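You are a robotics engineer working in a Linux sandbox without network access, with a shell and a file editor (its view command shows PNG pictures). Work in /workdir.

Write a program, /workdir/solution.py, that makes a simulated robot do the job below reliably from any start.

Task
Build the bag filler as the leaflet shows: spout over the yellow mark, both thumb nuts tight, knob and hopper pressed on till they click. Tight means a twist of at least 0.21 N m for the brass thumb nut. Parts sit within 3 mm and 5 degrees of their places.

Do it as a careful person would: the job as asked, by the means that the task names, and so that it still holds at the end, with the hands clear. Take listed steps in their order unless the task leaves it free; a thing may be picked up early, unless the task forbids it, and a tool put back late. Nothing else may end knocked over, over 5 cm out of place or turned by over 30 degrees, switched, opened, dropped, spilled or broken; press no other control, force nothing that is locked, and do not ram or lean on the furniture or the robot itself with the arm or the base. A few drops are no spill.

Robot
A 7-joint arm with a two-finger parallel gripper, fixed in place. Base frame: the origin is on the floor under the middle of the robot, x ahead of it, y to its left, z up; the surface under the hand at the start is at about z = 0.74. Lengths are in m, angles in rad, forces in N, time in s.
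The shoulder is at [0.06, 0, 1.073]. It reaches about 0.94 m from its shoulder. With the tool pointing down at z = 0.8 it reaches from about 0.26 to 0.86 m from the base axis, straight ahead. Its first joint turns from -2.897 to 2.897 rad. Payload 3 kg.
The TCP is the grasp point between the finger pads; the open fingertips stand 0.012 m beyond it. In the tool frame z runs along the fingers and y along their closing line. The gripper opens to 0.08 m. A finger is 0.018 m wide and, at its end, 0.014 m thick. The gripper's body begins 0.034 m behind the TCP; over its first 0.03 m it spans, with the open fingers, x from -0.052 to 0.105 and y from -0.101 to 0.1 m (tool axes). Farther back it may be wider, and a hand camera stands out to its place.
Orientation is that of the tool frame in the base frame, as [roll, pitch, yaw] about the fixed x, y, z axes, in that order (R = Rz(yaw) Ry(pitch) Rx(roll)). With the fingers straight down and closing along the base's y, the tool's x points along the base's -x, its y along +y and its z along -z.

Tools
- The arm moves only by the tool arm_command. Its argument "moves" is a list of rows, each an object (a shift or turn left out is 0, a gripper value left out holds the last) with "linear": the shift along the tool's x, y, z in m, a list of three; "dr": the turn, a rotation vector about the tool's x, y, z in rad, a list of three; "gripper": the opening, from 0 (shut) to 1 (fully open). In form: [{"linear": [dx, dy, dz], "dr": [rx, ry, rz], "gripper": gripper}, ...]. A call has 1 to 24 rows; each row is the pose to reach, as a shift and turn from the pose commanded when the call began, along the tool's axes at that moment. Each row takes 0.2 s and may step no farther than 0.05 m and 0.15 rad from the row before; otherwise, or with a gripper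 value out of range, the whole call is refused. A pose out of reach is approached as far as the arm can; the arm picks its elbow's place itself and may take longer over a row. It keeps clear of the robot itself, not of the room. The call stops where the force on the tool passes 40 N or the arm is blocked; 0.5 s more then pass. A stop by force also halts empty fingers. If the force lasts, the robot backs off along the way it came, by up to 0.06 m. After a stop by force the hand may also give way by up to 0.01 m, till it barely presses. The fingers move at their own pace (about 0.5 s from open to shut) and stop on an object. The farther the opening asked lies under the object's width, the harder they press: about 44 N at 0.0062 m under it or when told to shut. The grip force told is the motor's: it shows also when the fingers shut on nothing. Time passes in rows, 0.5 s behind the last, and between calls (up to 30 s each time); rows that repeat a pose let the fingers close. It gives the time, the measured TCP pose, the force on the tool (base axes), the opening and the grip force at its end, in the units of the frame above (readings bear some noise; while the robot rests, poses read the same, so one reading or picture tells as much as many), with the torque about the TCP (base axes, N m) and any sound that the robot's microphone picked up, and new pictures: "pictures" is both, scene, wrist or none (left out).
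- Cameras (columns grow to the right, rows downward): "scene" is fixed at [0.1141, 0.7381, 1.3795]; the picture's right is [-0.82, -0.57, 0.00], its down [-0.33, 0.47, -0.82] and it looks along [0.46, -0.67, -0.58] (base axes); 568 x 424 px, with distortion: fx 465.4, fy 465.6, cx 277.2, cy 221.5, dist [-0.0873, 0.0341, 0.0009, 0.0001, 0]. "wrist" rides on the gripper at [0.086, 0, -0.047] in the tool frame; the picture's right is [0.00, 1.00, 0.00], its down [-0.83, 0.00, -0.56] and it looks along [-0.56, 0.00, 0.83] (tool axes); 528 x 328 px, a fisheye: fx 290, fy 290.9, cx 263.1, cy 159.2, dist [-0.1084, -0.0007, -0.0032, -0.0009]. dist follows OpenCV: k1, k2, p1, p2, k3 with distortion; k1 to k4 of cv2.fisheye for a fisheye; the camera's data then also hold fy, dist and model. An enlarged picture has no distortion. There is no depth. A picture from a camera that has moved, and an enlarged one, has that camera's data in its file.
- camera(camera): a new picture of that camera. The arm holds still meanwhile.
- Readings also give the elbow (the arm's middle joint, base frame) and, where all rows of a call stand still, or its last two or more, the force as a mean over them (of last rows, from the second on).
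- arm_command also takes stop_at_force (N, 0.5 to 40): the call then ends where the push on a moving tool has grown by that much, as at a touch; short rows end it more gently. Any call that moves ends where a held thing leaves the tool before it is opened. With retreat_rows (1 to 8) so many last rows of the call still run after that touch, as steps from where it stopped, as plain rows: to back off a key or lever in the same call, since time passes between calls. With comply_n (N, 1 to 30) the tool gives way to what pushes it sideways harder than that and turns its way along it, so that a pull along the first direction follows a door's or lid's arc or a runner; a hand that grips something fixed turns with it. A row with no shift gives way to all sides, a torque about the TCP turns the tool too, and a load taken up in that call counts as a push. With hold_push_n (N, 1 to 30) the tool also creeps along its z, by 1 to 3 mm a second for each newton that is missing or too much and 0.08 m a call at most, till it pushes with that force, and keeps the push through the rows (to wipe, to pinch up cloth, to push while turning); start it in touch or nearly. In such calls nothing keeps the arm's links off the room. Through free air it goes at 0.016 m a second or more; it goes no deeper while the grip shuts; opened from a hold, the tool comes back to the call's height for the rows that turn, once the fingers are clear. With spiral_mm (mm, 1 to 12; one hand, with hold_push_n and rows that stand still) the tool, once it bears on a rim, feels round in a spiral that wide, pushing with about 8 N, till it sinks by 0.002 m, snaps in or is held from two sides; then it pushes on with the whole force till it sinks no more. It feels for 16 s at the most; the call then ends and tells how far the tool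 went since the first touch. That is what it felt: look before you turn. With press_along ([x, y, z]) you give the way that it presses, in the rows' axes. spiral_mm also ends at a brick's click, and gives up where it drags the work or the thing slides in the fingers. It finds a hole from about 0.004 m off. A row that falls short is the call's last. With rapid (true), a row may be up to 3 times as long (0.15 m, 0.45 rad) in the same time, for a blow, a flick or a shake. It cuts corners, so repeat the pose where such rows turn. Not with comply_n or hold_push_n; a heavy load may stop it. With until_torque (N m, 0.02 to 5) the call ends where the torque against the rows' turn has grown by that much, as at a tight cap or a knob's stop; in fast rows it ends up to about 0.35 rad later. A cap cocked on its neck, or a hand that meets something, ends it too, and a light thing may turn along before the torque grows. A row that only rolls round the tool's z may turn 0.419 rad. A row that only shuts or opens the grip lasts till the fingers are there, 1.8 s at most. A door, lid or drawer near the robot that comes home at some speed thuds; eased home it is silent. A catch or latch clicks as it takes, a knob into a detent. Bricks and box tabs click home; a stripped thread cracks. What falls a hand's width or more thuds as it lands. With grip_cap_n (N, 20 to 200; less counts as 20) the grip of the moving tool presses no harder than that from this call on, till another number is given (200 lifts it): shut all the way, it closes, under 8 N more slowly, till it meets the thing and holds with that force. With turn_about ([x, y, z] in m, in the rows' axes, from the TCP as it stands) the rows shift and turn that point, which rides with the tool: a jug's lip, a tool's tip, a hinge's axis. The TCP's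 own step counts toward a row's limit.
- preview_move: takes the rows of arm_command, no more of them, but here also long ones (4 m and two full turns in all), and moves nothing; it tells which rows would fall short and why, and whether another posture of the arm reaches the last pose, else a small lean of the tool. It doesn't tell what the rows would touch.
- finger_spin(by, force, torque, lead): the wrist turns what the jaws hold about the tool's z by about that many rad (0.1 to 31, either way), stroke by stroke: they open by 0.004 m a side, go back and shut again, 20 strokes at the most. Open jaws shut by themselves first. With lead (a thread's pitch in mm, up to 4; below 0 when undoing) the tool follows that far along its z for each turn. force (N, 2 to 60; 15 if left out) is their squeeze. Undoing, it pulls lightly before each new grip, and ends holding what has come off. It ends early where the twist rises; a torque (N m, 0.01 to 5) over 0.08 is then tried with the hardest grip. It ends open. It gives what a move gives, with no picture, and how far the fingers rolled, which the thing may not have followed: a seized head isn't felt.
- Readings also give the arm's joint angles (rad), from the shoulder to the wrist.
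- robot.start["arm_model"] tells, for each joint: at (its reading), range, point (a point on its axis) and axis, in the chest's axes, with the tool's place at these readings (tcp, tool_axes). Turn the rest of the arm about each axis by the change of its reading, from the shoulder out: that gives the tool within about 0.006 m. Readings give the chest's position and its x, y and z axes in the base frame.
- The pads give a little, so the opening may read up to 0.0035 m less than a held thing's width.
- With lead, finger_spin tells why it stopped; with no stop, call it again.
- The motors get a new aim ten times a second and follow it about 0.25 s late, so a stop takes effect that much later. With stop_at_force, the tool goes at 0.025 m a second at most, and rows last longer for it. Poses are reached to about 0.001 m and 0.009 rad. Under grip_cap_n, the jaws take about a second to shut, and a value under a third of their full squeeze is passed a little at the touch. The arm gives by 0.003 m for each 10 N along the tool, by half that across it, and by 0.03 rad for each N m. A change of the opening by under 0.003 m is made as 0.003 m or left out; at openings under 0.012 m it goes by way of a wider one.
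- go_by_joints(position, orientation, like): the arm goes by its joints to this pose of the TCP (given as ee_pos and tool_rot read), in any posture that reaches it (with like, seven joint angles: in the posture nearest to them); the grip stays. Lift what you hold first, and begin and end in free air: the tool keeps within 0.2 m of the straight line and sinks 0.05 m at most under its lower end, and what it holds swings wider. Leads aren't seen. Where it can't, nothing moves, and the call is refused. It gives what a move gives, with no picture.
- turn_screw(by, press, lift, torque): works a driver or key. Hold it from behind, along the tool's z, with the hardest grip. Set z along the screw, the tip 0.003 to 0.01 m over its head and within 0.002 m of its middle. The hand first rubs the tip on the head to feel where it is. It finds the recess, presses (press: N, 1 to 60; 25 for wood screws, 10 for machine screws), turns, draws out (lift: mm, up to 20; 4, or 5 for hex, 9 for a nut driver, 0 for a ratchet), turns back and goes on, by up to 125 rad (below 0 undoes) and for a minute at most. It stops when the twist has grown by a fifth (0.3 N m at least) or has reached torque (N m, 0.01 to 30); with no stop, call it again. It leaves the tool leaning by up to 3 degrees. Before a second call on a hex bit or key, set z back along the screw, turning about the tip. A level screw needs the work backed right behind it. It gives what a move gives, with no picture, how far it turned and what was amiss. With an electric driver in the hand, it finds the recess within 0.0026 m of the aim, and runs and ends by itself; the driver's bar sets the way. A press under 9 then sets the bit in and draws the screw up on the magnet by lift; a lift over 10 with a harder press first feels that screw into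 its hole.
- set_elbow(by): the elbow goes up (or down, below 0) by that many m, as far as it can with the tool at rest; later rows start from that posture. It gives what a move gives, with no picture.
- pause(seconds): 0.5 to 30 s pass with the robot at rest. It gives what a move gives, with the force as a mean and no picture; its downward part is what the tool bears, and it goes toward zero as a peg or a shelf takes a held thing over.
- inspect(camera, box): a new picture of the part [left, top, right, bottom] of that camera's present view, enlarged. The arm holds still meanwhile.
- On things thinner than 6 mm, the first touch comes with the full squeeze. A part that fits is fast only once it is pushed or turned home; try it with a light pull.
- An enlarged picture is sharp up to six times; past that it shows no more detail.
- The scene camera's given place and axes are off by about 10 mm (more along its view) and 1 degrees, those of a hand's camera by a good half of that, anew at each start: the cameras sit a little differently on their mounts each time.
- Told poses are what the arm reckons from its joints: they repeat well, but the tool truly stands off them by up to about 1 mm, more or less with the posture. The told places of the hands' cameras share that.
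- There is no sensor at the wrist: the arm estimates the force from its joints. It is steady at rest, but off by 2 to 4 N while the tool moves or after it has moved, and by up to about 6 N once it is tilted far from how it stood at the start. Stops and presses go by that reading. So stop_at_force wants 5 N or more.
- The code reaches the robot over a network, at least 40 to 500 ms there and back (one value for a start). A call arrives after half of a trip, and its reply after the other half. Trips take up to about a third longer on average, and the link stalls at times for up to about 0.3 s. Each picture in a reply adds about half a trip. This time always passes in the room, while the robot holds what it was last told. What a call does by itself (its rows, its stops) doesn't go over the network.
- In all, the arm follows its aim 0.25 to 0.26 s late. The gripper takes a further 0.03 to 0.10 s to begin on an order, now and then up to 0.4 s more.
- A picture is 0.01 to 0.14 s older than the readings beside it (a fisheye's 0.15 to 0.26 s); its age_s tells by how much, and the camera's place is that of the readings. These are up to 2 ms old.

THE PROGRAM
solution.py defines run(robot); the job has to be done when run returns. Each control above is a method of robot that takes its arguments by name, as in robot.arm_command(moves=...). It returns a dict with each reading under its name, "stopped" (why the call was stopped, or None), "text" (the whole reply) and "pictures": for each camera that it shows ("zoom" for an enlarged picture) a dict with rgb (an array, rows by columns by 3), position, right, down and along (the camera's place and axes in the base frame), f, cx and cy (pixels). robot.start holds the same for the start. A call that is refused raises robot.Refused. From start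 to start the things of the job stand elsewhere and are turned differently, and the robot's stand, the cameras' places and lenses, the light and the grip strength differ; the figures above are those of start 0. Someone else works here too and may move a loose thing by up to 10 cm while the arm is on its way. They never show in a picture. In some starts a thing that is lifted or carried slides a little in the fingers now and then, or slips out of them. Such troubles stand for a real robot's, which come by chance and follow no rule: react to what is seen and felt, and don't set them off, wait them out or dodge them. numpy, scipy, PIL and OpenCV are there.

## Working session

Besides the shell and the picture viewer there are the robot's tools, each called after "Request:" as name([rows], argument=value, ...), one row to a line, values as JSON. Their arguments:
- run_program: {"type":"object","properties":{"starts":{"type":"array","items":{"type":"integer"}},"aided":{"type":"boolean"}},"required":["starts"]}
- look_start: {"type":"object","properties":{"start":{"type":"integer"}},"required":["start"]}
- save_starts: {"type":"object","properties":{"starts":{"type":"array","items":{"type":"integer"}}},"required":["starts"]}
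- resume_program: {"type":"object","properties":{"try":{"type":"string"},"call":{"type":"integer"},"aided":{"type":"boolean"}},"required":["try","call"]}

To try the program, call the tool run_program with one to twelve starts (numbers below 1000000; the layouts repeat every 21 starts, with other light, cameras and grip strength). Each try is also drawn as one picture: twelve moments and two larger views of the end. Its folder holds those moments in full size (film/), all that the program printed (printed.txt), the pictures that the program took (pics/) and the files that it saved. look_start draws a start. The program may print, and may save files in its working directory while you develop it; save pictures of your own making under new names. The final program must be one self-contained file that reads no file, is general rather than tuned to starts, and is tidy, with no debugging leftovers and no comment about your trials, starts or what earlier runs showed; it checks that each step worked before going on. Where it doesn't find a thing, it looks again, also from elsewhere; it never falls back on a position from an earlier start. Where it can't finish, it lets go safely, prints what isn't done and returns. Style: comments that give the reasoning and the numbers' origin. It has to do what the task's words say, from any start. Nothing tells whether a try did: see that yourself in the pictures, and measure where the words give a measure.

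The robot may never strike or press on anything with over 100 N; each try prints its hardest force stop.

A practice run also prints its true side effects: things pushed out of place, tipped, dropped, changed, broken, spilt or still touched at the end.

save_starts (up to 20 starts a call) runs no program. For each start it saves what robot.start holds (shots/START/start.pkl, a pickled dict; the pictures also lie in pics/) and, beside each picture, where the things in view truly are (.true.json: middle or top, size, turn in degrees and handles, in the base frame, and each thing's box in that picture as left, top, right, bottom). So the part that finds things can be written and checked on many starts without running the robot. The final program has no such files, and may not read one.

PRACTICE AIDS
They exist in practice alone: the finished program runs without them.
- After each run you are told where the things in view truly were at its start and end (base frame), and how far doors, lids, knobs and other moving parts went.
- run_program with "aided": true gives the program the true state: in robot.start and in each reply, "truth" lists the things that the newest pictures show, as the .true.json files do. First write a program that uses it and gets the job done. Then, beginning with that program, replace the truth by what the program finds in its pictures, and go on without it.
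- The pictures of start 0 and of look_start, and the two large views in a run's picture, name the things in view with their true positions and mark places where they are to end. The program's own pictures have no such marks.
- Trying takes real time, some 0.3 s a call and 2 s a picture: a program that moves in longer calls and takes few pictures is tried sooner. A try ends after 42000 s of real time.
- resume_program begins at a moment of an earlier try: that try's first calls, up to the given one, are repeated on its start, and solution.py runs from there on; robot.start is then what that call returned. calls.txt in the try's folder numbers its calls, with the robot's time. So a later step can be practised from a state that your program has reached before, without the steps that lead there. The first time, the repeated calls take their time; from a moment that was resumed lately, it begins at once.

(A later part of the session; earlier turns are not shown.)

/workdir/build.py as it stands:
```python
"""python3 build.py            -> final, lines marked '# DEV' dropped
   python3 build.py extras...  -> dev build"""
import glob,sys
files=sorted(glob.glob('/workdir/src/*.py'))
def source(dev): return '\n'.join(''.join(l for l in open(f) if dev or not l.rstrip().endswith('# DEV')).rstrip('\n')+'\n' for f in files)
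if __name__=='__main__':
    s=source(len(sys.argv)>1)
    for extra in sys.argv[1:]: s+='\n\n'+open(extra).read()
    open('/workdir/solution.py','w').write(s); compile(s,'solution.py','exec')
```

```bash
cd /workdir && cat src/30*.py src/50*.py
```

```text
# ---------------------------------------------------------------------------------------------
# The survey: finding things in a set of pictures from above
# ---------------------------------------------------------------------------------------------

# Colours as logarithms of red/green, blue/green and green, less those of the table's wood, which
# takes out the light's tint and strength; then how far each may stray.
GREY, GREEN = ((-0.1, 0.2, 0.15), (0.1, 0.09, 0.35)), ((-0.8, -0.13, -0.1), (0.25, 0.2, 0.5))
YELLOW = ((0.1, -0.85, 0), (0.15, 0.3, 0.6))

# A part's colour; the height (mm) of its most telling level cut and the bore in that cut; and how
# far (degrees) its axis leans in each way that it comes to rest, as follows from its outline.
# Parts are sought in this order, the large ones first.
Look = namedtuple("Look", "colour spread cut bore leans", defaults=[0, 0, (0,)])
LOOKS = {
    "table": Look((0, 0, 0), (0.08, 0.1, 0.4)),
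    "leaflet": Look((-0.09, 0.19, 0.2), (0.08, 0.09, 0.45)),
    "mark": Look(*YELLOW),
    "bed": Look((-0.09, 0.19, 0.5), (0.1, 0.1, 0.25), 9.5),
    "top plate": Look((-0.15, 0.28, -0.45), (0.1, 0.11, 0.25), 9.5),
    "slide": Look(*GREEN, 19),
    "hopper": Look((-0.07, 0.16, 0.1), (0.1, 0.08, 0.3), 77.5, 0, (0, 63, 180)),
    "lid": Look(*GREEN, 9.5),
    "spout": Look(*GREY, 39.4, 16, (0, 82, 180)),
    "nut": Look(*YELLOW, 15.5, 4, (0, 90, 180)),
    "knob": Look((0.95, 0.1, -0.8), (0.3, 0.25, 0.5), 21, 0, (0, 78)),
    "long sleeve": Look(*GREY, 94.5, 4.5, (0, 90)),
    "short sleeve": Look((-0.1, 0.2, -1.0), (0.2, 0.22, 0.35), 26.5, 0, (0, 90)),
}
PLATES = ("bed", "top plate", "slide")
LEDGES = {"base": BASE_TOP, "bed": 10 * MM, "slide": 26 * MM, "top plate": 10 * MM}   # where parts can land
PEG_BOARD = 8 * MM
FARTHEST = 0.92   # from the shoulder's axis; nothing beyond it could be picked up


def log_colour(rgb):
    red, green, blue = np.moveaxis(np.log(rgb + np.float32(4)), -1, 0)
    return np.stack([red - green, blue - green, green], -1)


def wood_colour(views):
    """The median of all wood-like pixels: yellowish, unlike floor, walls and parts."""
    colours = np.vstack([log_colour(view.rgb[::6, ::6]).reshape(-1, 3) for view in views])
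    return np.median(colours[(np.abs(colours[:, 0] - 0.09) < 0.13) & (np.abs(colours[:, 1] + 0.3) < 0.17)], axis=0)


def doubled(gx, gy):
    """Gradients with their angles doubled, so that an edge counts the same from both sides."""
    return np.dstack([gx * gx - gy * gy, 2 * gx * gy])


def rest(kind, lean, ground):
    """The part's pose on a ground of this height, leaning by so many degrees, its middle over the origin."""
    shape = SHAPES[kind]
    place = turn(y=np.radians(lean)) @ shift(*-shape.middle)
    return lifted(place, ground - carry(place, shape.cloud)[:, 2].min())


class Survey:
    """Lays the views over each other on level planes: only what lies in a plane coincides there."""

    CELL = 2 * MM

    def __init__(self, views):
        self.views = views
        self.wood = wood_colour(views)
        reach = np.vstack([self.footprint(view, TABLE) for view in views]).clip([-0.2, -1.05], 1.1)
        self.origin = reach.min(0)
        self.size = (np.ptp(reach, axis=0) / self.CELL).astype(int)
        self.places = self.origin + np.dstack(np.meshgrid(*map(np.arange, self.size))) * self.CELL
        # Bare table has nothing but wood within 30 mm; parts are sought within the outline of it.
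        wood = cv2.blur(self.evidence("table", TABLE)[0], (5, 5)) > 0.4
        self.bare = self.places[ndimage.distance_transform_edt(np.pad(wood, 1))[1:-1, 1:-1] * self.CELL > 30 * MM][::5]
        self.on_table = self.within(self.bare, 70 * MM) & (np.linalg.norm(self.places - SHOULDER[:2], axis=-1) < FARTHEST)

    def within(self, points, margin):
        """The cells within the outline of these points and a margin round it."""
        hull = cv2.convexHull(np.int32((points[:, :2] - self.origin) / self.CELL))
        outside = cv2.fillConvexPoly(np.ones(self.size[::-1], np.uint8), hull, 0)
        return ndimage.distance_transform_edt(outside) * self.CELL <= margin

    @staticmethod
    def footprint(view, z):
        """The view's corners on a plane, cut off where the sight gets too flat to be of use."""
        corners = (np.array([[0, 0], [1, 0], [1, 1], [0, 1]]) * view.size - view.centre) / view.focal
        rays = np.c_[corners, np.ones(4)] @ view.pose[:3, :3].T
        return view.pose[:2, 3] + rays[:, :2] * (view.pose[2, 3] - z) / np.maximum(-rays[:, 2:], 0.55)

    def layers(self, images, z, known=()):
        """For each view: a window of the grid, its image laid on the plane there, and where it sees.

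        Known things that reach up to the plane hide it, or could be taken for what is sought.
        """
        pieces = [carry(thing.pose, cloud) for thing in known for cloud in thing.shape.clouds.values()]
        pieces = [piece for piece in pieces if piece[:, 2].max() > z - 3 * MM]
        for view, image in zip(self.views, images):
            cells = (self.footprint(view, z) - self.origin) / self.CELL
            low, high = (np.clip(c, 0, self.size).astype(int) for c in (cells.min(0), cells.max(0)))
            if np.any(high <= low):
                continue
            usable = view.usable.copy()
            for piece in pieces:
                if view.shows(view.project(piece)).any():
                    cv2.fillConvexPoly(usable, view.hull(carry(inv(view.pose), piece)), 0)
            corner = self.origin + low * self.CELL
            plane = np.array([[self.CELL, 0, corner[0]], [0, self.CELL, corner[1]], [0, 0, z], [0, 0, 1]])
            lens = np.array([[view.focal[0], 0, view.centre[0]], [0, view.focal[1], view.centre[1]], [0, 0, 1]])
            laid, seen = (cv2.warpPerspective(source, lens @ (inv(view.pose) @ plane)[:3], tuple(high - low),
                                              flags=cv2.WARP_INVERSE_MAP | mode, borderMode=border)
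                          for source, mode, border in ((image, cv2.INTER_LINEAR, cv2.BORDER_REPLICATE),
                                                       (usable, cv2.INTER_NEAREST, cv2.BORDER_CONSTANT)))
            yield np.s_[low[1]:high[1], low[0]:high[0]], laid, seen.astype(np.float32)

    def evidence(self, kind, z, known=()):
        """On a plane: the mean likeness (0 to 1) to a thing's colour, and the mean direction of edges."""
        look = LOOKS[kind]
        images = (cv2.GaussianBlur(log_colour(view.rgb), (0, 0), 1) for view in self.views)
        total = np.zeros((*self.size[::-1], 4), np.float32)
        for window, laid, seen in self.layers(images, z, known):
            off = (laid - np.float32(self.wood + look.colour)) / np.float32(look.spread)
            edges = sum(doubled(*(cv2.Sobel(laid[..., k], cv2.CV_32F, *axis) / 8 for axis in ((1, 0), (0, 1))))
                        for k in (1, 2))
            edges /= np.hypot(edges[..., :1], edges[..., 1:]) + 0.03 ** 2
            total[window] += np.dstack([np.exp(-0.5 * (off ** 2).sum(-1)), edges, np.ones_like(seen)]) * seen[..., None]
        return np.moveaxis(total[..., :3] / (total[..., 3:] + 0.2), -1, 0)

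    def kernel_points(self, radius, z):
        steps = np.arange(-int(radius / self.CELL), int(radius / self.CELL) + 1) * self.CELL
        return np.stack(np.meshgrid(steps, steps, z), -1)[:, :, 0]

    def peaks(self, trials, count, spacing):
        """The best poses and their scores, from pairs of a pose and a map of its score in each cell."""
        best, which = np.full(self.size[::-1], -1, np.float32), np.zeros(self.size[::-1], int)
        poses = []
        for place, scores in trials:
            which[scores > best] = len(poses)
            best = np.maximum(best, scores)
            poses.append(place)
        for _ in range(count):
            row, column = np.unravel_index(np.argmax(best), best.shape)
            yield shift(*self.places[row, column]) @ poses[which[row, column]], float(best[row, column])
            cv2.circle(best, (int(column), int(row)), int(spacing / self.CELL), -1, -1)

    def candidates(self, kind, rests, count, area, known=()):
        """The likeliest poses in the area of a part that rests in one of these ways, with their scores."""
        shape, look = SHAPES[kind], LOOKS[kind]

        def trials(resting):
            on_end = abs(resting[2, 2]) > 0.9
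            is_round = kind not in (*PLATES, "mark")
            z = carry(resting, [0, 0, look.cut * MM] if on_end else shape.middle)[2]
            colour, *edges = self.evidence(kind, z, known)
            points = self.kernel_points(np.linalg.norm(shape.high - shape.low) / 2 + 16 * MM, z)
            for yaw in [0] if is_round and on_end else np.radians(np.arange(0, 360, 15 if is_round else 6)):
                place = turn(z=yaw) @ resting
                local = carry(inv(place), points)
                inside = shape.holds(local, 0.2 * MM)
                grown = ndimage.distance_transform_edt(~inside)
                around = (grown > 1.2) & (grown < 4)
                inside &= np.hypot(local[..., 0], local[..., 1]) >= look.bore * MM * on_end
                score = cv2.filter2D(colour, -1, inside / inside.sum() - 0.6 * around / around.sum())
                if is_round:
                    rim = doubled(*np.gradient(ndimage.gaussian_filter(inside * 1.0, 0.7))[::-1])
                    rim /= np.hypot(rim[..., 0], rim[..., 1]).sum()
                    score = 0.6 * (score + sum(cv2.filter2D(edges[k], -1, rim[..., k]) for k in (0, 1)))
                yield place, np.where(area, score, -1)

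        return self.peaks(itertools.chain(*map(trials, rests)), count, 0.8 * (shape.high - shape.low)[1])

    def best_views(self, point, count, others=()):
        """The views with a free sight of the point that look down on it most steeply."""
        views = [view for view in self.views if view.shows(view.project(point), 12)
                 and not any(other.hides(point[None], view)[0] for other in others)]
        return sorted(views, key=lambda view: unit(point - view.pose[:3, 3])[2])[:count]

    def leaflets(self):
        """Finds the leaflets, A3 boards that lean back by 30 degrees, by their feet: wood before, paper behind.

        No part is sought there afterwards, for the drawings look much like parts.
        """
        paper = self.evidence("leaflet", TABLE)[0] - self.evidence("table", TABLE)[0]

        def trial(yaw):
            x, y, _ = np.moveaxis(carry(turn(z=-yaw), self.kernel_points(0.25, 0)), -1, 0)
            behind = (abs(x) < 0.21) & (y > 0) & (y < 0.12)
            before = (abs(x) < 0.24) & (abs(y) < 0.03) & ~behind
            score = cv2.filter2D(paper, -1, behind / behind.sum() - before / before.sum(), borderType=cv2.BORDER_CONSTANT)
            faces_robot = (self.places - SHOULDER[:2]) @ [-np.sin(yaw), np.cos(yaw)] > 0.4
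            return level(0, 0, TABLE + 4 * MM, yaw), np.where(faces_robot, score, -1)

        boards = []
        for foot, _ in self.peaks(map(trial, np.radians(np.arange(0, 360, 3))), 6, 0.24):
            place, support = fit(self.best_views(carry(foot, [0, 0.015, 0.026]), 4), SHAPES["leaflet"], foot @ turn(x=np.pi / 3),
                                 spans(25, 20, 0, 1, 0, 4), spans(25, 20, 2, 1, 0, 4), frame=foot)
            # The table's own edge looks much like such a foot, but lies 30 mm outside the bare part.
            if support > 0.85 and np.any(self.within(self.bare, 0) & self.within(place[None, :3, 3], 15 * MM)):
                boards.append(Thing("leaflet", place))
                self.on_table &= ~self.within(boards[-1].points(), 0)
        return boards

    def surfaces(self):
        """Points on all that stands up and has edges or print: where the views agree best along a sight."""
        images = []
        for view in self.views:
            light = log_colour(view.rgb)
            light = light[..., 2] - 0.5 * light[..., 1]
            images.append(cv2.GaussianBlur(light, (0, 0), 1.5) - cv2.GaussianBlur(light, (0, 0), 5))
        sights, best, depth = [], [], []
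        for view in self.views:
            pixels = np.dstack(np.meshgrid(*(np.arange(2, n, 4) for n in view.size)))
            rays = np.dstack([(pixels - view.centre) / view.focal, np.ones(pixels.shape[:2])]) @ view.pose[:3, :3].T
            sights.append(rays / np.minimum(rays[..., 2:], -0.01))
            best.append(np.where(view.shows(pixels), 0.0, np.inf))
            depth.append(np.zeros(pixels.shape[:2]))
        for z in TABLE + np.arange(-4, 200, 4) * MM:
            sums, squares, count = np.zeros((3, *self.size[::-1]), np.float32)
            for window, laid, seen in self.layers(images, z):
                sums[window] += laid * seen
                squares[window] += laid * laid * seen
                count[window] += seen
            # The mean correlation of all pairs of views; the 0.006 is about the pictures' grain.
            shared, whole = (cv2.blur(a, (5, 5)) for a in (sums * sums - squares, (count - 1) * (squares + count * 0.006 ** 2)))
            agreement = shared / (whole + 1e-9) * (1 - 0.5 / np.maximum(count, 1))
            # Wood grain along the camera's way agrees at any height, so the table gets a head start.
            agreement += 0.25 * (abs(z - TABLE) < 5 * MM) * (agreement > 0.4)
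            for view, sight, top, found in zip(self.views, sights, best, depth):
                cells = (view.pose[:2, 3] + sight[..., :2] * (z - view.pose[2, 3]) - self.origin) / self.CELL
                value = sample(agreement, cells)
                found[value > top] = z
                np.maximum(top, value, out=top)
        clouds = [(view.pose[:3, 3] + sight * (found - view.pose[2, 3])[..., None])[(top > 0.6) & (found > 0)]
                  for view, sight, top, found in zip(self.views, sights, best, depth)]
        points = np.vstack(clouds)
        witnesses = sum(np.isfinite(cKDTree(cloud).query(points, distance_upper_bound=4 * MM)[0]) for cloud in clouds if len(cloud))
        points = points[(witnesses >= 3) & (points[:, 2] > TABLE + 6 * MM)]
        return points[np.unique(np.rint(points / (5 * MM)), axis=0, return_index=True)[1]]

    def clutter(self, known):
        """The points of surfaces that are on nothing known and are no lone strays."""
        points = self.surfaces()
        points = points[cKDTree(np.vstack([thing.points() for thing in known])).query(points)[0] > 15 * MM]
        return points[cKDTree(points).query(points, 6)[0][:, -1] < 10 * MM]


def grounded(part, others):
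    """The pose, set on what the part must rest on: the views tell its height only to 2 mm."""
    foot = part.foot()
    plumb = np.c_[np.tile(part.middle()[:2], (40, 1)), foot + np.arange(-20, 20) * 0.25 * MM]
    filled = np.any([other.shape.holds(carry(inv(other.pose), plumb)) for other in others] + [plumb[:, 2] < 0], axis=0)
    grounds = list(plumb[1:][filled[:-1] & ~filled[1:], 2]) or [TABLE, TABLE + PEG_BOARD]
    change = min(np.array(grounds) - foot, key=abs)
    return lifted(part.pose, change if change > -6 * MM else 0)


def overlaps(thing, others):
    core = 0.7 * thing.points() + 0.3 * thing.middle()
    return any(other.shape.holds(carry(inv(other.pose), core)).mean() > 0.2 for other in others)


def find_base(survey, built):
    """The base by its yellow mark, which fits both ways round; None if it isn't seen.

    Only one view is used, since views disagree by some 10 mm before the camera is calibrated.
    """
    tries = [(None, SOME_SUPPORT)]
    for mark, _ in survey.candidates("mark", [shift(z=TABLE + BASE_TOP)], 3, survey.on_table):
        for view, flip in itertools.product(survey.best_views(mark[:3, 3], 2), (0, np.pi)):
            guess = mark @ turn(z=flip) @ inv(MARK_ON_BASE)
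            others = [Thing(thing.kind, guess @ inv(built[0].pose) @ thing.pose) for thing in built[1:]]
            tries.append(fit([view], SHAPES["base"], guess, spans(12, 12, yaw=8), spans(12, 12, 6, 1, 1, 8), others))
    place = max(tries, key=lambda pair: pair[1])[0]
    return place if place is None else level(*place[:2, 3], TABLE, yaw_of(place))


def fit_part(survey, part, known, tilt=0):
    """Fits a part at about its pose to the best views of it, and returns the support."""
    others = [thing for thing in known if apart(thing.pose, part.pose) < 0.25]
    top = np.r_[part.middle()[:2], part.points()[:, 2].max()]
    turns = 6 if part.kind in PLATES else 15 if abs(part.pose[2, 2]) < 0.9 else 0
    reach = 12 if part.kind == "hopper" and part.lean() > 45 else 6   # no level cut of it stands out
    part.pose, support = fit(survey.best_views(top, 4, others), part.shape, part.pose,
                             spans(reach, reach, 7, tilt, tilt, turns), others=others, frame=shift(*part.middle()))
    part.pose = grounded(part, others)
    return support


def find_parts(survey, kind, count, known, built, penalty):
    """Up to so many parts of a kind, sought first as they are laid out, then as they may have fallen.

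    Colour score and edge support add up to 1.3 or more for true parts, mostly less for others.
    """
    leans, low = LOOKS[kind].leans, (TABLE, TABLE + 10 * MM)   # the latter on a plate or the peg board
    stages = [([0], low[:1] if kind in PLATES else low, survey.on_table),
              ([0], low[1:], survey.on_table) if kind in PLATES else (leans[1:], low, survey.on_table)]
    stages += [(leans, [thing.pose[2, 3] + LEDGES[thing.kind]], survey.within(thing.points(), 10 * MM))
               for thing in built if thing.kind in LEDGES]
    found, parts = [], []
    for stage, (leans, grounds, area) in enumerate(stages):
        for lean in leans:
            rests = [rest(kind, lean, ground) for ground in grounds]
            for place, score in survey.candidates(kind, rests, count + (8 if stage == 1 else 4), area, known):
                # These show so little of which end is which that only the edges can tell.
                for flip in (0, np.pi) if kind == "bed" or (45 < lean < 135 and "sleeve" not in kind) else (0,):
                    middle = shift(*carry(place, SHAPES[kind].middle))
                    part = Thing(kind, middle @ turn(z=flip) @ inv(middle) @ place)
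                    support = fit_part(survey, part, known)
                    DBG.append((kind, stage, lean, part, score, support))  # DEV
                    if support > 0.4 and score > 0.1:
                        found.append((score - penalty(part), support, part))
        parts, ranks = [], []
        for score, support, part in sorted(found, key=lambda entry: -entry[0] - entry[1])[:3 * count + 3]:
            if len(parts) < count and not overlaps(part, known + parts):
                # It may lie with one end on something.
                tilted = Thing(kind, part.pose)
                if support < 0.8 and (rival := fit_part(survey, tilted, known, 12)) > support + CLEARLY_MORE:
                    part, support = tilted, rival
                if support > SOME_SUPPORT and score + support > 0.8:
                    parts.append(part)
                    ranks.append(score + support)
        if len(parts) == count and min(ranks) > 1.3:
            break
    RANKS.update(zip(parts, ranks))  # DEV
    return parts

# ---------------------------------------------------------------------------------------------
# Choosing a grasp that suits both ends of a move
# ---------------------------------------------------------------------------------------------

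# Width between the pads; the place for the TCP in the part's frame (mm); the range of the tool's
# pitch and its other turns from fingers down (degrees); the best first. The fingertips reach 12 mm
# farther. Parts that go on beside a rod's tip are gripped high, so that the palm stays over the
# tip. The hopper is wider than the jaws and is pinched by its wall. At a pinch the slide is taken
# by its tab, and a lying sleeve by its ends. The steep pitches are for parts that have fallen over.
Grip = namedtuple("Grip", "width x y z pitches yaw roll", defaults=[(0, 75), 0, 0])
FROM_ABOVE, SLANTING, FROM_BELOW = (0, 35), (35, 75), (105, 180)
ALONG_PLATE = (0, -20, 20, -35, 35, -50, 50, -65, 65)
GRIPS = {
    "long sleeve": [Grip(20, 0, 0, 93, FROM_ABOVE), Grip(20, 0, 0, 68, SLANTING), Grip(20, 0, 0, 48, (75, 90))],
    "short sleeve": [Grip(20, 0, 0, 27), Grip(20, 0, 0, 22), Grip(20, 0, 0, 13.5, (75, 90)), Grip(27, 0, 0, 13.5, roll=90)],
    "bed": [Grip(56, x, 0, 13.5) for x in ALONG_PLATE],
    "top plate": [Grip(52, x, 0, 13.5) for x in ALONG_PLATE],
    "spout": [Grip(41, 0, 0, 42, FROM_ABOVE), Grip(33, 0, 0, 18, (35, 105)), Grip(32, 0, 0, 10, FROM_BELOW)],
    "slide": [Grip(44, -8, 0, 27), Grip(44, -30, 0, 27), Grip(27, 25.5, -42, 22, yaw=90)],
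    "nut": [Grip(29.5, 0, 0, 17), Grip(29.5, 0, 0, 10.5, (75, 105)), Grip(29.5, 0, 0, 0, FROM_BELOW)],
    "knob": [Grip(27, 0, 0, 23, (0, 105))],
    "hopper": [Grip(3, 0, 43.5, 73), Grip(3, 0, -43.5, 73), Grip(48, 0, 0, 6, FROM_BELOW)],
    "lid": [Grip(24, 0, 0, 27)],
}
LEAST_ROOM = 2.5 * MM      # twice the error of a measured place
AMPLE_ROOM = 15 * MM
PLAY = 5 * MM              # between each pad and the part on the way down

Pick = namedtuple("Pick", "cost tool grasp width opening aside")
Plan = namedtuple("Plan", "cost pick place drop")


def symmetries(kind):
    """The turns of a part that leave it as it is."""
    count = {"bed": 1, "slide": 1, "top plate": 2}.get(kind, 24)
    return [turn(z=angle) for angle in np.arange(count) * 2 * np.pi / count]


def grasps(kind, askew):
    """Tool poses in the part's frame, with how awkward each is and its width; the plainest first.

    Jaws that stand askew to the part may tip it a little. That does for setting it aside.
    """
    found = [(abs(pitch) / 20 + abs(roll) / 6 + 0.15 * rank + (grip.yaw + grip.roll) / 90, grip.width * MM,
              hand_pose(np.array(grip[1:4]) * MM, np.radians(grip.yaw + flip)) @ turn(x=np.radians(grip.roll))
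              @ turn(y=np.radians(pitch)) @ turn(x=np.radians(roll)))
             for rank, grip in enumerate(GRIPS[kind])
             for flip in ((0, 180) if kind in PLATES else (0,))
             for pitch in range(-175, 181, 5) if grip.pitches[0] <= abs(pitch) <= grip.pitches[1]
             for roll in ((0, -8, 8, -16, 16) if askew and abs(pitch) < 30 else (0,))]
    return sorted(found, key=lambda entry: entry[0])


def strain(tool, opening, obstacles, floor=TABLE):
    """How tight a hand pose is, 0 with ample room all round; and the least room.

    The floor is what a part rests on; the fingertips are kept off it by other means.
    """
    body, fingers = body_gap(tool, obstacles), gap(tool, finger_boxes(opening), obstacles[obstacles[:, 2] > floor + MM])
    arm = posture(tool)
    cost = (2 * max(0, 1 - body / AMPLE_ROOM) ** 2 + max(0, 1 - fingers / (AMPLE_ROOM / 2)) ** 2
            + 0.02 * (arm.joint7 - LAST_JOINT[0]) ** 2 + max(0, arm.stretch - 0.68) * 10)
    return cost, min(body, fingers)


def lowest_tip(tool, opening):
    return carry(tool, box_corners(finger_boxes(opening)))[:, 2].min()


def best_pick(part, grasp, width, obstacles, least_room):
    """Where room is short the jaws open less, or come down off the middle of a plate and draw it in."""
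    options, own, foot = [], part.points(), part.foot()
    approaches = [(PLAY, 0), (PLAY / 2, 0)] + [(7 * MM, way * 4.5 * MM) for way in (-1, 1) if part.kind in PLATES]
    ends = [np.eye(4), shift(z=part.shape.height) @ turn(y=np.pi)] if "sleeve" in part.kind else [np.eye(4)]
    for place in (part.pose @ end @ spin for end in ends for spin in symmetries(part.kind)):
        square = place @ grasp
        slope = square[2, 1]   # of the closing line
        if abs(slope) > 0.3 or square[2, 2] > -0.6:
            continue
        for play, aside in approaches:
            # A leaning fingertip's corner reaches lower, so the pads go higher up the part; but
            # past 7 mm the higher pad has too little of it.
            opening, upward = width + 2 * play, unit(np.array([0, 0, 1]) - slope * square[:3, 1])
            raised = max(0, foot + 1.5 * MM - lowest_tip(square, opening)) / upward[2]
            closed = shift(*raised * upward) @ square
            tool = closed @ shift(y=aside)
            if raised + abs(slope) * width / 2 > 7 * MM or not reachable(tool) or gap(tool, BODY_BOXES, own) < LEAST_ROOM:
                continue
            cost, room = strain(tool, opening, obstacles, foot)
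            if tool[2, 2] > -0.98 and room >= least_room:
                # A slanting hand needs more room on its way in and out than where it stands.
                way = [backed_off(tool, 20 * MM), backed_off(tool, 45 * MM), lifted(tool, 45 * MM), lifted(tool, 90 * MM)]
                room = min(room, *(strain(passed, opening, obstacles)[1] for passed in way))
            if room >= least_room:
                cost += 0.5 * (play != PLAY) + 2 * abs(slope)
                options.append(Pick(cost, tool, inv(place) @ closed, width, opening, aside))
                if room > 2 * LEAST_ROOM:
                    break
    return min(options, key=lambda pick: pick.cost, default=None)


def best_place(kind, pick, goal, obstacles, most_drop):
    """Where the hand finds no room at the seat, it lets go higher and the part slides home."""
    options = []
    for same in symmetries(kind):
        tool, drop = goal @ same @ pick.grasp, 0.0
        while drop <= most_drop and reachable(lifted(tool, drop)) and lowest_tip(tool, pick.width) > TABLE:
            cost, room = strain(lifted(tool, drop), pick.width + PLAY, obstacles)
            if room >= LEAST_ROOM:
                options.append(Plan(pick.cost + cost + drop / 0.02, pick, tool, drop))
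                break
            drop += LEAST_ROOM - room + 0.5 * MM
    return min(options, key=lambda plan: plan.cost, default=None)


def plan_move(part, goal, at_part, at_goal, least_room, most_drop=0.0, askew=False):
    """The easiest way to take the part to the goal in one grasp, or None."""
    best, enough = None, np.inf
    for awkward, width, grasp in grasps(part.kind, askew):
        if awkward >= enough:
            break
        pick = best_pick(part, grasp, width, at_part, least_room)
        plan = pick and best_place(part.kind, pick._replace(cost=pick.cost + awkward), goal, at_goal, most_drop)
        if plan and not (best and best.cost <= plan.cost):
            best, enough = plan, min(plan.cost, awkward + 1.5)
    return best


# The leaflet's steps (heights in mm). A part meets its host `entry` above its seat there, and may
# be let go as much as `most_drop` above it. Screwing or pressing then takes it `sink` deeper.
Step = namedtuple("Step", "kind host seat entry most_drop sink")
STEPS = [Step(kind, host, shift(x, y, z * MM), *np.array(heights) * MM) for kind, host, x, y, z, *heights in (
    ("long sleeve", "base", -ROD_X, 0, 14, 160, 50, 0),
    ("long sleeve", "base", ROD_X, 0, 14, 160, 50, 0),
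    ("bed", "base", 0, 0, 109, 65, 26, 0),
    ("spout", "bed", MARK_X, 0, -31.5, 41, 27, 0),
    ("short sleeve", "base", -ROD_X, 0, 119, 55, 20, 0),
    ("short sleeve", "base", ROD_X, 0, 119, 55, 20, 0),
    ("slide", "bed", 0, 0, 10, 6, 2, 0),
    ("top plate", "base", 0, 0, 146, 28, 0, 0),
    ("nut", "base", -ROD_X, 0, 163, 11, 3, 7),
    ("nut", "base", ROD_X, 0, 163, 11, 3, 7),
    ("knob", "slide", *PIN, 20, 12, 3, 2),
    ("hopper", "top plate", 0, 0, 1.5, 8.5, 0, 1.5),
    ("lid", "hopper", 0, 0, 71.5, 6, 0, 0))]
```

```bash
cd /workdir && cat src/60*.py; cat dev/debug.py dev/t_mock.py dev/lib.py
```

```text
# ---------------------------------------------------------------------------------------------
# The workplace: what is where, and getting about in it
# ---------------------------------------------------------------------------------------------

CRUISE = TABLE + ROD_TOP + 18 * MM   # nothing hangs lower than this on the way
SURVEY_HEIGHT = 1.08                 # the fingertips pass 70 mm over the leaning leaflets
SURVEY_BOX = [113, 0, 413, 300]      # 60 degrees across: neighbouring views overlap by half

# Turn from the azimuth, pitch, height over the mark and distance back from it. Turns round the
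# tool's axis tell the camera's place, and different heights tell its direction.
CALIBRATION_POSES = [(0, 0.3, 0.28, 0), (0, 0, 0.2, 0.05), (0, -0.2, 0.25, 0.12), (-1.5, 0, 0.2, 0.03),
                     (-1.5, 0, 0.34, 0.03), (1.5, 0, 0.34, 0.03), (1.5, 0, 0.2, 0.03), (3, 0, 0.2, 0), (3, 0, 0.32, 0)]


class Trouble(Exception):
    """Something is not as the plan has it."""


class Workplace:
    def __init__(self, robot):
        self.arm = Arm(robot)
        self.loose = []                   # parts still to be mounted
        self.built = []                   # the base and all that is on it
        self.doubted = []                 # parts that a closer look did not bear out
        self.clutter = np.zeros((0, 3))   # points on everything else
        self.touched = np.zeros((0, 3))   # where the fingertips may have met something unseen
        self.lost = None                  # the part that last went missing, where it did
        self.bare = np.zeros((0, 2))      # level places with bare table round them
        self.held = self.grasp = None     # the part in the fingers, and the tool's pose in its frame
        self.held_width = 0.0             # as read when it was gripped
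        self.surveys = 0

    def things(self, *without):
        return [thing for thing in self.loose + self.built if thing not in (*without, self.held)]

    def obstacles(self, near, *without, radius=0.3):
        points = np.vstack([self.clutter, self.touched] + [thing.points() for thing in self.things(*without)])
        return points[np.linalg.norm(points[:, :2] - near[:2, 3], axis=1) < radius]

    def load_boxes(self):
        """Boxes round the fingers and what they hold."""
        boxes = list(finger_boxes(self.arm.width))
        if self.held:
            points = carry(inv(self.grasp), self.held.shape.cloud)
            points = np.vstack([points, points * [1, -1, 1]])
            boxes.append([points.min(0), points.max(0)])
        return np.array(boxes)

    def room(self, tool):
        points = self.obstacles(tool)
        return min(body_gap(tool, points), gap(tool, self.load_boxes(), points))

    def route(self, target, stretch):
        """Straight up, over everything, and straight down to the target."""
        start = self.arm.aim
        stations = [start, target]
        if apart(start, target) > 0.03 or np.linalg.norm(as_six(inv(start) @ target)[3:]) > 0.15:
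            way = swing(start, target, 0)
            corners = box_corners(np.vstack([self.load_boxes(), BODY_BOXES]))
            height = max(CRUISE - min(carry(tool, corners)[:, 2].min() for tool in way), min(start[2, 3], target[2, 3]))
            while height < 1.15 and any(self.room(drawn_in(lifted(tool, height))) < AMPLE_ROOM for tool in way):
                height += 0.02
            heights = np.linspace(max(height, start[2, 3]), max(height, target[2, 3]), len(way))
            stations[1:1] = [lifted(tool, z) for tool, z in zip(way, heights)]
        path = [tool for a, b in zip(stations, stations[1:]) for tool in line(a, b)]
        # Close to its two ends the way may be as far out as they are.
        ends = [(end[2, 3], posture(end).stretch, end) for end in (start, target)]
        path = [drawn_in(tool, max([stretch] + [far + MM - 0.3 * max(0, tool[2, 3] - z - 0.05) - apart(tool, end)
                                                for z, far, end in ends])) for tool in path]
        return [tool for a, b in zip([start] + path, path) for tool in line(a, b, 0.049)]

    def travel(self, target):
        """Where a row falls short, the rest of the way is taken nearer to the shoulder."""
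        arm = self.arm
        for stretch in EASY_STRETCH - np.array([0, 0.02, 0.04]):
            # Joints 1 and 3 creep in opposite senses on each round trip, till joint 1 meets its end.
            if abs(arm.reply["joint angles"][2]) > 1.1:
                arm.follow(self.route(drawn_in(lifted(arm.aim, 1.13 - arm.aim[2, 3]), 0.56), stretch))
                self.feel_for_part()
                if arm.pose[2, 3] > 1.05:
                    arm.untwist()
            arrived = arm.follow(self.route(target, stretch), still=2)
            self.feel_for_part()
            if arrived:
                return
            if arm.reply["stopped"]:
                break
        raise Trouble("the arm was stopped on its way")

    def feel_for_part(self):
        """Empty jaws shut all the way."""
        if self.held and (self.arm.width < 0.4 * self.held_width - 0.2 * MM or "left the tool" in self.arm.reply["text"]):
            self.lost, self.held = Thing(self.held.kind, self.arm.pose @ inv(self.grasp)), None
            raise Trouble(f"the {self.lost.kind} slipped out of the fingers")

    # ----- Looking from near by -----

    def occluders(self, thing, tool):
        others = [other for other in self.things(thing) if apart(other.pose, thing.pose) < 0.25]
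        if self.held and self.held is not thing:
            others.append(Thing(self.held.kind, tool @ inv(self.grasp)))
        return others

    def viewpoint(self, thing, like):
        """A free pose, much like the given one, that shows as much of the thing's edges as can be."""
        distance = 0.16 + 0.45 * (thing.shape.high - thing.shape.low).max()
        options = []
        # The camera looks 0.6 rad off the tool's axis. Past a held plate it has to look sideways.
        for twist, pitch, aside, farther in itertools.product(np.arange(-3, 5) * np.pi / 4, (pitch_of(like), -0.3, 0, 0.4),
                                                              (0, -0.7, 0.7), (1, 1.35)):
            sight = unit(np.array([-0.5, aside, 0.87])) * distance * farther + self.arm.mount[:3, 3]
            options.append((0.15 * abs(twist) + 0.5 * abs(pitch - pitch_of(like)) + 0.3 * abs(aside) + 0.3 * (farther - 1),
                            hand_pose(thing.middle(), yaw_of(like) + twist, pitch) @ shift(*-sight)))
        best, least = None, np.inf
        for cost, tool in sorted(options, key=lambda option: option[0]):
            if cost >= least:
                break
            if reachable(tool, EASY_STRETCH) and self.room(tool) > AMPLE_ROOM:
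                view = self.arm.view_from(tool)
                seen = len(outline(view, thing.shape, thing.pose, self.occluders(thing, tool))[0])
                cost += 2 * (1 - seen / len(thing.shape.edges((inv(thing.pose) @ view.pose)[:3, 3])[0]))
                if cost < least:
                    best, least = tool, cost
        if best is None:
            raise Trouble(f"there is no view of the {thing.kind}")
        return best

    def picture_of(self, thing, margin=8 * MM):
        """Takes in the edges that show from here, and a margin round them."""
        arm = self.arm
        edges = outline(arm.view_from(arm.pose), thing.shape, thing.pose, self.occluders(thing, arm.pose))[0]
        points = carry(thing.pose, edges if len(edges) else thing.shape.corners)
        return arm.picture(arm.box_round(np.vstack([points + margin * way for way in (*np.eye(3), *-np.eye(3))])))

    def measure(self, thing, views, across, up):
        """Fits a thing at rest within so many mm; returns pose and support."""
        lean = thing.lean()
        turns = 4 if thing.kind in (*PLATES, "base") else 20 * (30 < lean < 150)
        tilts = 5 * (thing in self.loose and np.abs(lean - np.array(LOOKS[thing.kind].leans)).min() > 1)
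        return fit(views, thing.shape, thing.pose, spans(across, across, up, tilts, tilts, turns),
                   others=self.occluders(thing, self.arm.pose), frame=shift(*thing.middle()))

    def look_at(self, thing, like, across):
        """The pose of a thing at about its known height, or None; and the views taken.

        If it doesn't show well from the first side, a wider view from a second one is tried.
        """
        views = []
        for twist, margin in ((0, 8 * MM), (1.5, 30 * MM)):
            self.travel(self.viewpoint(thing, turn(z=twist) @ like))
            views.append(self.picture_of(thing, margin))
            found, support = self.measure(thing, views[-1:], across, 2.5)
            say("look", thing.kind, as_six(inv(thing.pose) @ found) * 1e3, support)  # DEV
            if support > 0.5:
                return self.levelled(thing, found, thing.pose[2, 3], views[-1:]), views
        return None, views

    def levelled(self, thing, found, z, views):
        """One view tells a height only to 1 mm. Where it is known, a second fit is held to it."""
        before, thing.pose = thing.pose, lifted(found, z - found[2, 3])
        found, thing.pose = self.measure(thing, views, 3, 0)[0], before
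        return found

    def move_base(self, place):
        change = place @ inv(self.built[0].pose)
        for thing in self.built:
            thing.pose = change @ thing.pose

    # ----- Looking round -----

    def ring(self, radius, pitch, first, last):
        angles = np.linspace(first, last, int((last - first) / 0.36) + 2)
        if azimuth(self.arm.aim[:3, 3]) > angles.mean():
            angles = angles[::-1]
        views = []
        for angle in angles:
            self.travel(drawn_in(around(radius, angle, SURVEY_HEIGHT, pitch)))
            views.append(self.arm.picture(SURVEY_BOX))
        return views

    def views_round(self, place):
        """Views from all sides, slanting by 30 degrees: these also show what lies under the assembly."""
        views = []
        for twist in np.arange(-2, 4) * np.pi / 3 + 0.3:
            above = level(*place[:2, 3], SURVEY_HEIGHT, azimuth(place[:3, 3]) + twist) @ shift(-0.14)
            tool = drawn_in(above @ turn(y=np.pi))
            if reachable(tool):
                self.travel(tool)
                views.append(self.arm.picture(SURVEY_BOX))
        return views

    def calibrate(self, base):
        self.built = [Thing("base", base)]
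        mark = Thing("mark", base @ MARK_ON_BASE)
        views = []
        for twist, pitch, height, back in CALIBRATION_POSES:
            yaw = azimuth(mark.pose[:3, 3]) + twist
            self.travel(drawn_in(hand_pose(carry(level(*mark.pose[:3, 3], yaw), [-back, 0, height]), yaw, pitch)))
            views.append(self.picture_of(mark, 25 * MM))
        solution = calibrate(views, base)
        if solution is None:
            self.built = []
            raise Trouble("the yellow mark is not where it seemed to be")
        self.arm.mount_error, self.built[0].pose = solution

    def look_round(self):
        """Finds the base, all parts that aren't on it yet and the clutter; each time from other places.

        The inner ring of views covers the whole table. The outer one looks steeply at its far
        half, beside and behind the base, where small parts stand in front of the leaflet.
        """
        odd, wider = self.surveys % 2, 0.1 * (self.surveys % 3)
        self.surveys += 1
        self.arm.fingers(FULL_OPENING)
        views = self.ring(0.42 + 0.06 * odd, 0.25 + 0.1 * odd, -1.3 - wider, 1.5 + wider / 2)
        base = find_base(Survey(views), self.built)
        if not self.built:
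            if base is None:
                raise Trouble("the base is not to be seen")
            self.calibrate(base)
            views = [self.arm.view_from(None, view) for view in views]
        elif base is not None and apart(base, self.built[0].pose) > 4 * MM:
            self.move_base(base)
        towards = azimuth(self.built[0].pose[:3, 3])
        views += self.ring(0.7 - 0.05 * odd, 0.2, towards - 1.1 - wider, towards + 0.6 + wider)
        if self.lost:
            views += self.views_round(self.lost.pose)
        self.take_stock(Survey(views))

    def take_stock(self, survey):
        before = self.loose + [self.lost] * bool(self.lost)

        def penalty(part):
            """For being far from where such a part was, and for each time that a closer look found none."""
            distance = min([apart(other.pose, part.pose) for other in before if other.kind == part.kind], default=0)
            doubts = sum(other.kind == part.kind and apart(other.pose, part.pose) < 15 * MM for other in self.doubted)
            return np.clip(distance - 0.12, 0, 0.25) + 0.3 * doubts

        boards = survey.leaflets()
        self.loose = []
        for kind in filter(GRIPS.get, LOOKS):
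            missing = sum(step.kind == kind for step in STEPS[len(self.built) - 1:])
            if missing:
                self.loose += find_parts(survey, kind, missing, self.things(), self.built, penalty)
        self.clutter = np.vstack([survey.clutter(self.things() + boards)] + [board.points() for board in boards])
        self.bare = survey.bare
import pickle as _pk, time as _t
_LOG=[]; DBG=[]; _T0=_t.time(); _N=[0]; _SURV=[]
def _f(x):
    if isinstance(x,(str,bool,np.bool_)): return str(x)
    if np.ndim(x): return '['+' '.join(f'{v:.1f}' for v in np.ravel(x))+']'
    return f'{x:.3g}'
def say(*a): print('  ',*map(_f,a),f'#{len(_LOG)-1}',flush=True)
def extra(r):
    keys=('clock','ee_pos','tool_rot','force:','mean force','ft_torque','width','gripper_force','joint angles','elbow','joints allow','chest','truth')
    return ' | '.join(l for l in r['text'].split('\n') if l and not l.startswith(keys))[:420].replace("the force on the tool changed by as much as was asked; the commanded pose now lies on the row's line, as far along as the tool got",'FORCE')
class _Spy:
    def __init__(s,r): s.r=r; s.start=r.start; s.Refused=r.Refused
    def __getattr__(s,name):
        def call(**k):
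            _N[0]+=1; r=getattr(s.r,name)(**k)
            if name not in('inspect','camera'):
                e=extra(r)
                if r.get('stopped') or name!='arm_command' or any(w in e for w in('reach','sound','click','thud','spiral','hear')): print('     >',_N[0],name,e,flush=True)
            return r
        return call
def _pack(v): return dict(png=cv2.imencode('.jpg',v.rgb.astype(np.uint8),[1,97])[1],usable=cv2.imencode('.png',v.usable)[1],focal=v.focal,centre=v.centre,told=v.told,pose=v.pose)
_fit=fit; _QUIET=[0]
def fit(views,shape,guess,spread,sigma=None,others=(),frame=None):
    r=_fit(views,shape,guess,spread,sigma,others,frame)
    kind=[k for k,v in SHAPES.items() if v is shape][0]
    if not _QUIET[0]:
        _LOG.append(dict(kind=kind,guess=guess,spread=spread,sigma=sigma,frame=frame,others=[(o.kind,o.pose) for o in others],found=r[0],support=r[1],views=[_pack(v) for v in views]))
    return r
_surf=Survey.surfaces
def _s(self): _SURV.append([_pack(v) for v in self.views]); return _surf(self)
Survey.surfaces=_s
_look=Workplace.look_round
def _l(self):
    _QUIET[0]=1
    try: _look(self)
    finally: _QUIET[0]=0
    print('SURVEY',_stamp(self),_f(as_six(self.arm.mount_error)*1e3),' '.join(t.kind[:3]+_f(t.middle()*1e3).replace('.0','') for t in self.things()),flush=True)
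Workplace.look_round=_l
def _stamp(j): return f"call {_N[0]} sim {j.arm.reply['clock']:.0f} cpu {_t.process_time():.0f} real {_t.time()-_T0:.0f}"
_STATES={}
_mount=Job.place
def _m(self,step):
    print(step.kind.upper(),_stamp(self),flush=True); a=self.arm
    _STATES[_N[0]]=dict(loose=[(t.kind,t.pose) for t in self.loose],built=[(t.kind,t.pose) for t in self.built],clutter=self.clutter,bare=self.bare,aim=a.aim,mount_error=a.mount_error,told_mount=a.told_mount,surveys=self.surveys,lens=dict(rgb=np.zeros(a.lens.rgb.shape,np.uint8),f=a.lens.focal[0],fy=a.lens.focal[1],cx=a.lens.centre[0],cy=a.lens.centre[1],model='fisheye',dist=a.lens.dist,position=[0,0,0],right=[1,0,0],down=[0,1,0],along=[0,0,1]))
    return _mount(self,step)
Job.place=_m
_run=run; RESUME=None
def run(robot):
    spy=_Spy(robot)
    if RESUME:
        st=_pk.load(open(f'/workdir/runs/{RESUME[0]}/states.pkl','rb'))[RESUME[1]]; _N[0]=RESUME[1]
        spy.start=dict(robot.start,pictures={'wrist':st['lens']}); init=Workplace.__init__
        def _i(self,r):
            init(self,r); self.loose=[Thing(*t) for t in st['loose']]; self.built=[Thing(*t) for t in st['built']]
            self.clutter,self.bare,self.surveys=st['clutter'],st['bare'],st['surveys']; a=self.arm; a.aim,a.mount_error,a.told_mount=st['aim'],st['mount_error'],st['told_mount']
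        Workplace.__init__=_i
    try: _run(spy)
    finally:
        print('END real',round(_t.time()-_T0))
        for n,o in(('fits',_LOG),('states',_STATES),('surveys',_SURV)): _pk.dump(o,open(n+'.pkl','wb'))
exec(open("/workdir/dev/lib.py").read())
import os,resource
VERB=os.environ.get('V')
def say(*a):
    if a[0]=='plan': OUT.append(f"{JOB.steps_left()[0].kind[:3]}{a[2][0]+.01:.0f}/{a[2][1]+.01:.0f}"+(f"d{a[3]:.0f}" if a[3] else '')+(f"(c{a[1]:.1f} {np.round(a[5])} a{a[6]:.0f})" if a[1]>2.9 or a[6] else ''))
    if a[0]=='aside': OUT.append(f"ASIDE-{a[1][:3]}{np.round(a[3])}")
CUR=[None,0]; OUT=[]
class R:
    Refused=ZeroDivisionError
    def __init__(s,st): s.start=st; s.T=pose(st['ee_pos'],Rotation.from_euler('xyz',st['tool_rot']).as_matrix()); s.w=.08; s.n=0; s.t=0; s.worst=(1,None); s.far=0
    def arm_command(s,moves,**k):
        assert 1<=len(moves)<=24,len(moves); T0=s.T; s.n+=1; s.t+=.2*len(moves)+.8
        for m in moves:
            T=T0@nudge(np.r_[m.get('linear',[0,0,0]),m.get('dr',[0,0,0])]); d=as_six(inv(s.T)@T)
            assert np.linalg.norm(d[:3])<=.05 and (np.linalg.norm(d[3:])<=.15 or (np.linalg.norm(d[3:5])<1e-6 and abs(d[5])<.419)),d
            s.T=T; p=posture(T); s.far=max(s.far,p.stretch); assert abs(p.joint7-LAST_JOINT[0])<LAST_JOINT[1]-.1,p.joint7
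            if 'gripper' in m: s.w=max(m['gripper']*.08,CUR[1]-MM if m['gripper']==0 else 0)
            g=body_gap(T,JOB.obstacles(T))
            if g<s.worst[0]: s.worst=(round(g,4),CUR[0])
        stop='torque' if k.get('until_torque',0)>=.4 else None
        return dict(ee_pos=s.T[:3,3],tool_rot=Rotation.from_matrix(s.T[:3,:3]).as_euler('xyz'),width=s.w,stopped=stop,text='heard: snap' if s.w<.027 and len(moves)==4 or s.w>.07 else '',force=[0,0,0],ft_torque=[0,0,0],gripper_force=44,clock=s.t)
def fit(views,shape,guess,*a,**k): return guess,.9
_real_pic=Arm.picture
for s in map(int,sys.argv[1:]):
    w=pickle.load(open(f'/workdir/dev/w{s}.pkl','rb')); T=[Thing(*t) for t in w['things']]; cl,bare=w['clutter'],w['bare']
    if sum(t.kind=='long sleeve' for t in T)<2 or s==12: T=[t for t in T if t.kind!='long sleeve']+[t for t in true_things(s) if t.kind=='long sleeve']
    def look(self): self.surveys+=1; self.built=self.built or [t for t in T if t.kind=='base']; self.loose=[t for t in T if t not in self.built]; self.clutter,self.bare=cl,bare
    Workplace.look_round=look; Arm.picture=lambda s,b:None
    if 'pk' not in globals(): pk=Job.pick; pl=Job.place
    def pick(self,part,plan): CUR[:]=part.kind,plan.width; pk(self,part,plan)
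    def place(self,step): CUR[0]=step.kind; pl(self,step)
    Job.pick=pick; Job.place=place; OUT.clear(); t0=time.time()
    r=R(pickle.load(open(f'/workdir/shots/{s}/start.pkl','rb'))); JOB=Job(r); JOB.build()
    print(s,' '.join(OUT),'| left',len(JOB.steps_left()),'calls',r.n,'sim',round(r.t),'gap',r.worst[0],r.worst[1],'far',round(r.far,3),'cpu',round(time.time()-t0),'MB',resource.getrusage(0).ru_maxrss//1024,flush=True)
import sys,pickle,json,glob,time
sys.path.insert(0,'/workdir')
import build
DBG=[]
for _f in build.files: exec(compile(open(_f).read(),_f,'exec'))
from PIL import Image
np.set_printoptions(linewidth=200,suppress=True,precision=4)
STARTS=[0,3,4,5,8,10,12,13,14,15,17,18]
NAMES={'brass thumb nut':'nut','filler base':'base','green hopper lid':'lid','green portion slide':'slide','grey top plate':'top plate','hopper':'hopper','long sleeve':'long sleeve','short sleeve':'short sleeve','red slide knob':'knob','steel spout':'spout','white slide bed':'bed'}
def thing_pose(t):
    k=NAMES[t['name']]; T=level(*t['centre'][:2],t['foot_top_z'][0],np.radians(t['yaw']))
    if k=='slide': T=T@shift(0,0.017,0)
    return T
def truth(s):
    th={}
    for c in('scene','wrist'):
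        for t in json.load(open(f'/workdir/shots/{s}/pics/000_{c}.true.json'))['things']: th[(t['name'],tuple(t['centre']))]=t
    return [(NAMES[t['name']],thing_pose(t),t['tilt']) for t in th.values() if t['name'] in NAMES]
def data(s): return pickle.load(open(f'/workdir/runs/007_start{s}/log.pkl','rb'))
def loadpic(f):
    d=json.load(open(f.replace('.png','.json'))); d['rgb']=np.array(Image.open(f).convert('RGB')); return d
def draw(view,shape,place,others=(),im=None,col=(0,255,255)):
    if im is None: im=(255*(view.rgb/255)**.7).astype(np.uint8).copy(); im[view.usable==0]=im[view.usable==0]//2+[60,0,0]
    p,n=outline(view,shape,place,others)
    if len(p):
        for u in view.project(carry(place,p)): cv2.circle(im,(int(u[0]*16),int(u[1]*16)),12,col,-1,cv2.LINE_AA,4)
    return im
def sheet(ims,out='/workdir/pics/m.png',cols=3,scale=1):
    h=max(i.shape[0] for i in ims);w=max(i.shape[1] for i in ims);M=np.zeros((h*((len(ims)+cols-1)//cols),w*cols,3),np.uint8)
    for k,i in enumerate(ims): M[k//cols*h:k//cols*h+i.shape[0],k%cols*w:k%cols*w+i.shape[1]]=i if i.ndim==3 else i[...,None]
    if scale!=1: M=cv2.resize(M,None,fx=scale,fy=scale,interpolation=cv2.INTER_AREA)
    Image.fromarray(M).save(out)
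def true_things(s):
    out=[]
    for k,P,t in truth(s):
        if t>45: P=lifted(P,.01)@turn(y=np.pi/2)@shift(z=-.0135)
        out.append(Thing(k,P))
    return out
def topmap(things,cloud=None,sc=600):
    im=np.full((int(.95*sc),int(.95*sc),3),255,np.uint8); b=[t for t in things if t.kind=='base'][0]; a=azimuth(b.pose[:3,3])-.15
    F=turn(z=-a)@shift(-.06); px=lambda p:(np.c_[.45-carry(F,p)[:,1],.98-carry(F,p)[:,0]]*sc).astype(int)
    for r in(.5,.6,.7,.8,.9): cv2.circle(im,(int(.45*sc),int(.98*sc)),int(r*sc),(220,220,220))
    if cloud is not None:
        cloud=cloud[np.argsort(cloud[:,2])]
        for u,c in zip(px(cloud),cv2.applyColorMap(np.clip((cloud[:,2:]-.74)*1000,0,255).astype(np.uint8),cv2.COLORMAP_TURBO)[:,0,::-1]): cv2.circle(im,tuple(u),1,c.tolist(),-1)
    for t in things:
        for u in px(t.points()): cv2.circle(im,tuple(u),0,(90,90,90))
        cv2.putText(im,t.kind[:3],tuple(px(t.middle()[None])[0]+[6,-6]),0,.4,(255,0,0))
    return im
def load_fits(run):
    L=pickle.load(open(f'/workdir/runs/{run}/fits.pkl','rb'))
    for e in L:
        vs=[]
        for d in e['views']:
            v=View(dict(rgb=cv2.imdecode(d['png'],1),f=d['focal'][0],fy=d['focal'][1],cx=d['centre'][0],cy=d['centre'][1],position=d['told'][:3,3],right=d['told'][:3,0],down=d['told'][:3,1],along=d['told'][:3,2]))
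            v.pose=d['pose']; v.usable=cv2.imdecode(d['usable'],0); vs.append(v)
        e['views']=vs; e['others']=[Thing(*o) for o in e['others']]
    return L
def show_fits(run,idx=None,cols=6,size=330,guess=False):
    L=load_fits(run); ims=[]
    for i in (range(len(L)) if idx is None else idx):
        e=L[i]; v=e['views'][-1]; im=draw(v,SHAPES[e['kind']],e['found'],e['others'])
        if guess: draw(v,SHAPES[e['kind']],e['guess'],e['others'],im,(255,0,0))
        k=size/max(im.shape); im=cv2.resize(im,None,fx=k,fy=k,interpolation=cv2.INTER_AREA); cv2.putText(im,f"{i} {e['support']:.2f}",(3,14),0,.5,(255,255,0),1); ims.append(im)
    sheet(ims,cols=cols)
class _A(Arm):
    def __init__(s,st,m):
        s.clicked=False; s.note(st); s.lens=View(st['pictures']['wrist']); s.told_mount=inv(s.pose)@s.lens.told; s.mount_error=m
def survey_views(s):
    m,b=pickle.load(open('/workdir/dev/cal.pkl','rb'))[s]; a=_A(pickle.load(open(f'/workdir/shots/{s}/start.pkl','rb')),m); vs=[]
    for l in data(s)['log']:
        if l['tag']=='cal': continue
        v=View(l['zoom']); v.pose=v.told@m; vs.append(a.view_from(None,v))
    return vs,b
def load_survey(run,i=0):
    vs=[]
    for d in pickle.load(open(f'/workdir/runs/{run}/surveys.pkl','rb'))[i]:
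        v=View(dict(rgb=cv2.imdecode(d['png'],1),f=d['focal'][0],fy=d['focal'][1],cx=d['centre'][0],cy=d['centre'][1],position=d['told'][:3,3],right=d['told'][:3,0],down=d['told'][:3,1],along=d['told'][:3,2]))
        v.pose=d['pose']; v.usable=cv2.imdecode(d['usable'],0); vs.append(v)
    return vs
def bright(im): return (255*(im/255)**.7).astype(np.uint8)
def pick_fits(runs,pred):
    return [(r,i,e) for r in runs for i,e in enumerate(load_fits(r)) if pred(r,i,e)]
def show(entries,cols=6,size=280,refit=None,raw=False):
    ims=[]
    for r,i,e in entries:
        v=e['views'][-1]; found,sup=refit(e) if refit else (e['found'],e['support'])
        v=v.cropped(carry(found,SHAPES[e['kind']].grown(.012))); k=size/max(v.size)
        import copy as _c
        w=_c.copy(v); w.rgb=cv2.resize(v.rgb,None,fx=k,fy=k,interpolation=cv2.INTER_AREA if k<1 else cv2.INTER_CUBIC); w.usable=cv2.resize(v.usable,w.rgb.shape[1::-1]); w.size=np.array(w.rgb.shape[1::-1]); w.focal=v.focal*k; w.centre=(v.centre+.5)*k-.5
        im=bright(w.rgb) if raw else draw(w,SHAPES[e['kind']],found,e['others'])
        cv2.putText(im,f"{r[-2:]} #{i} {sup:.2f}",(3,14),0,.5,(255,255,0),1); ims.append(im)
    sheet(ims,cols=cols)
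B14=[f'014_start{s}' for s in (22,23,24,25,26,27,28,31,33,35,37,39)]
```

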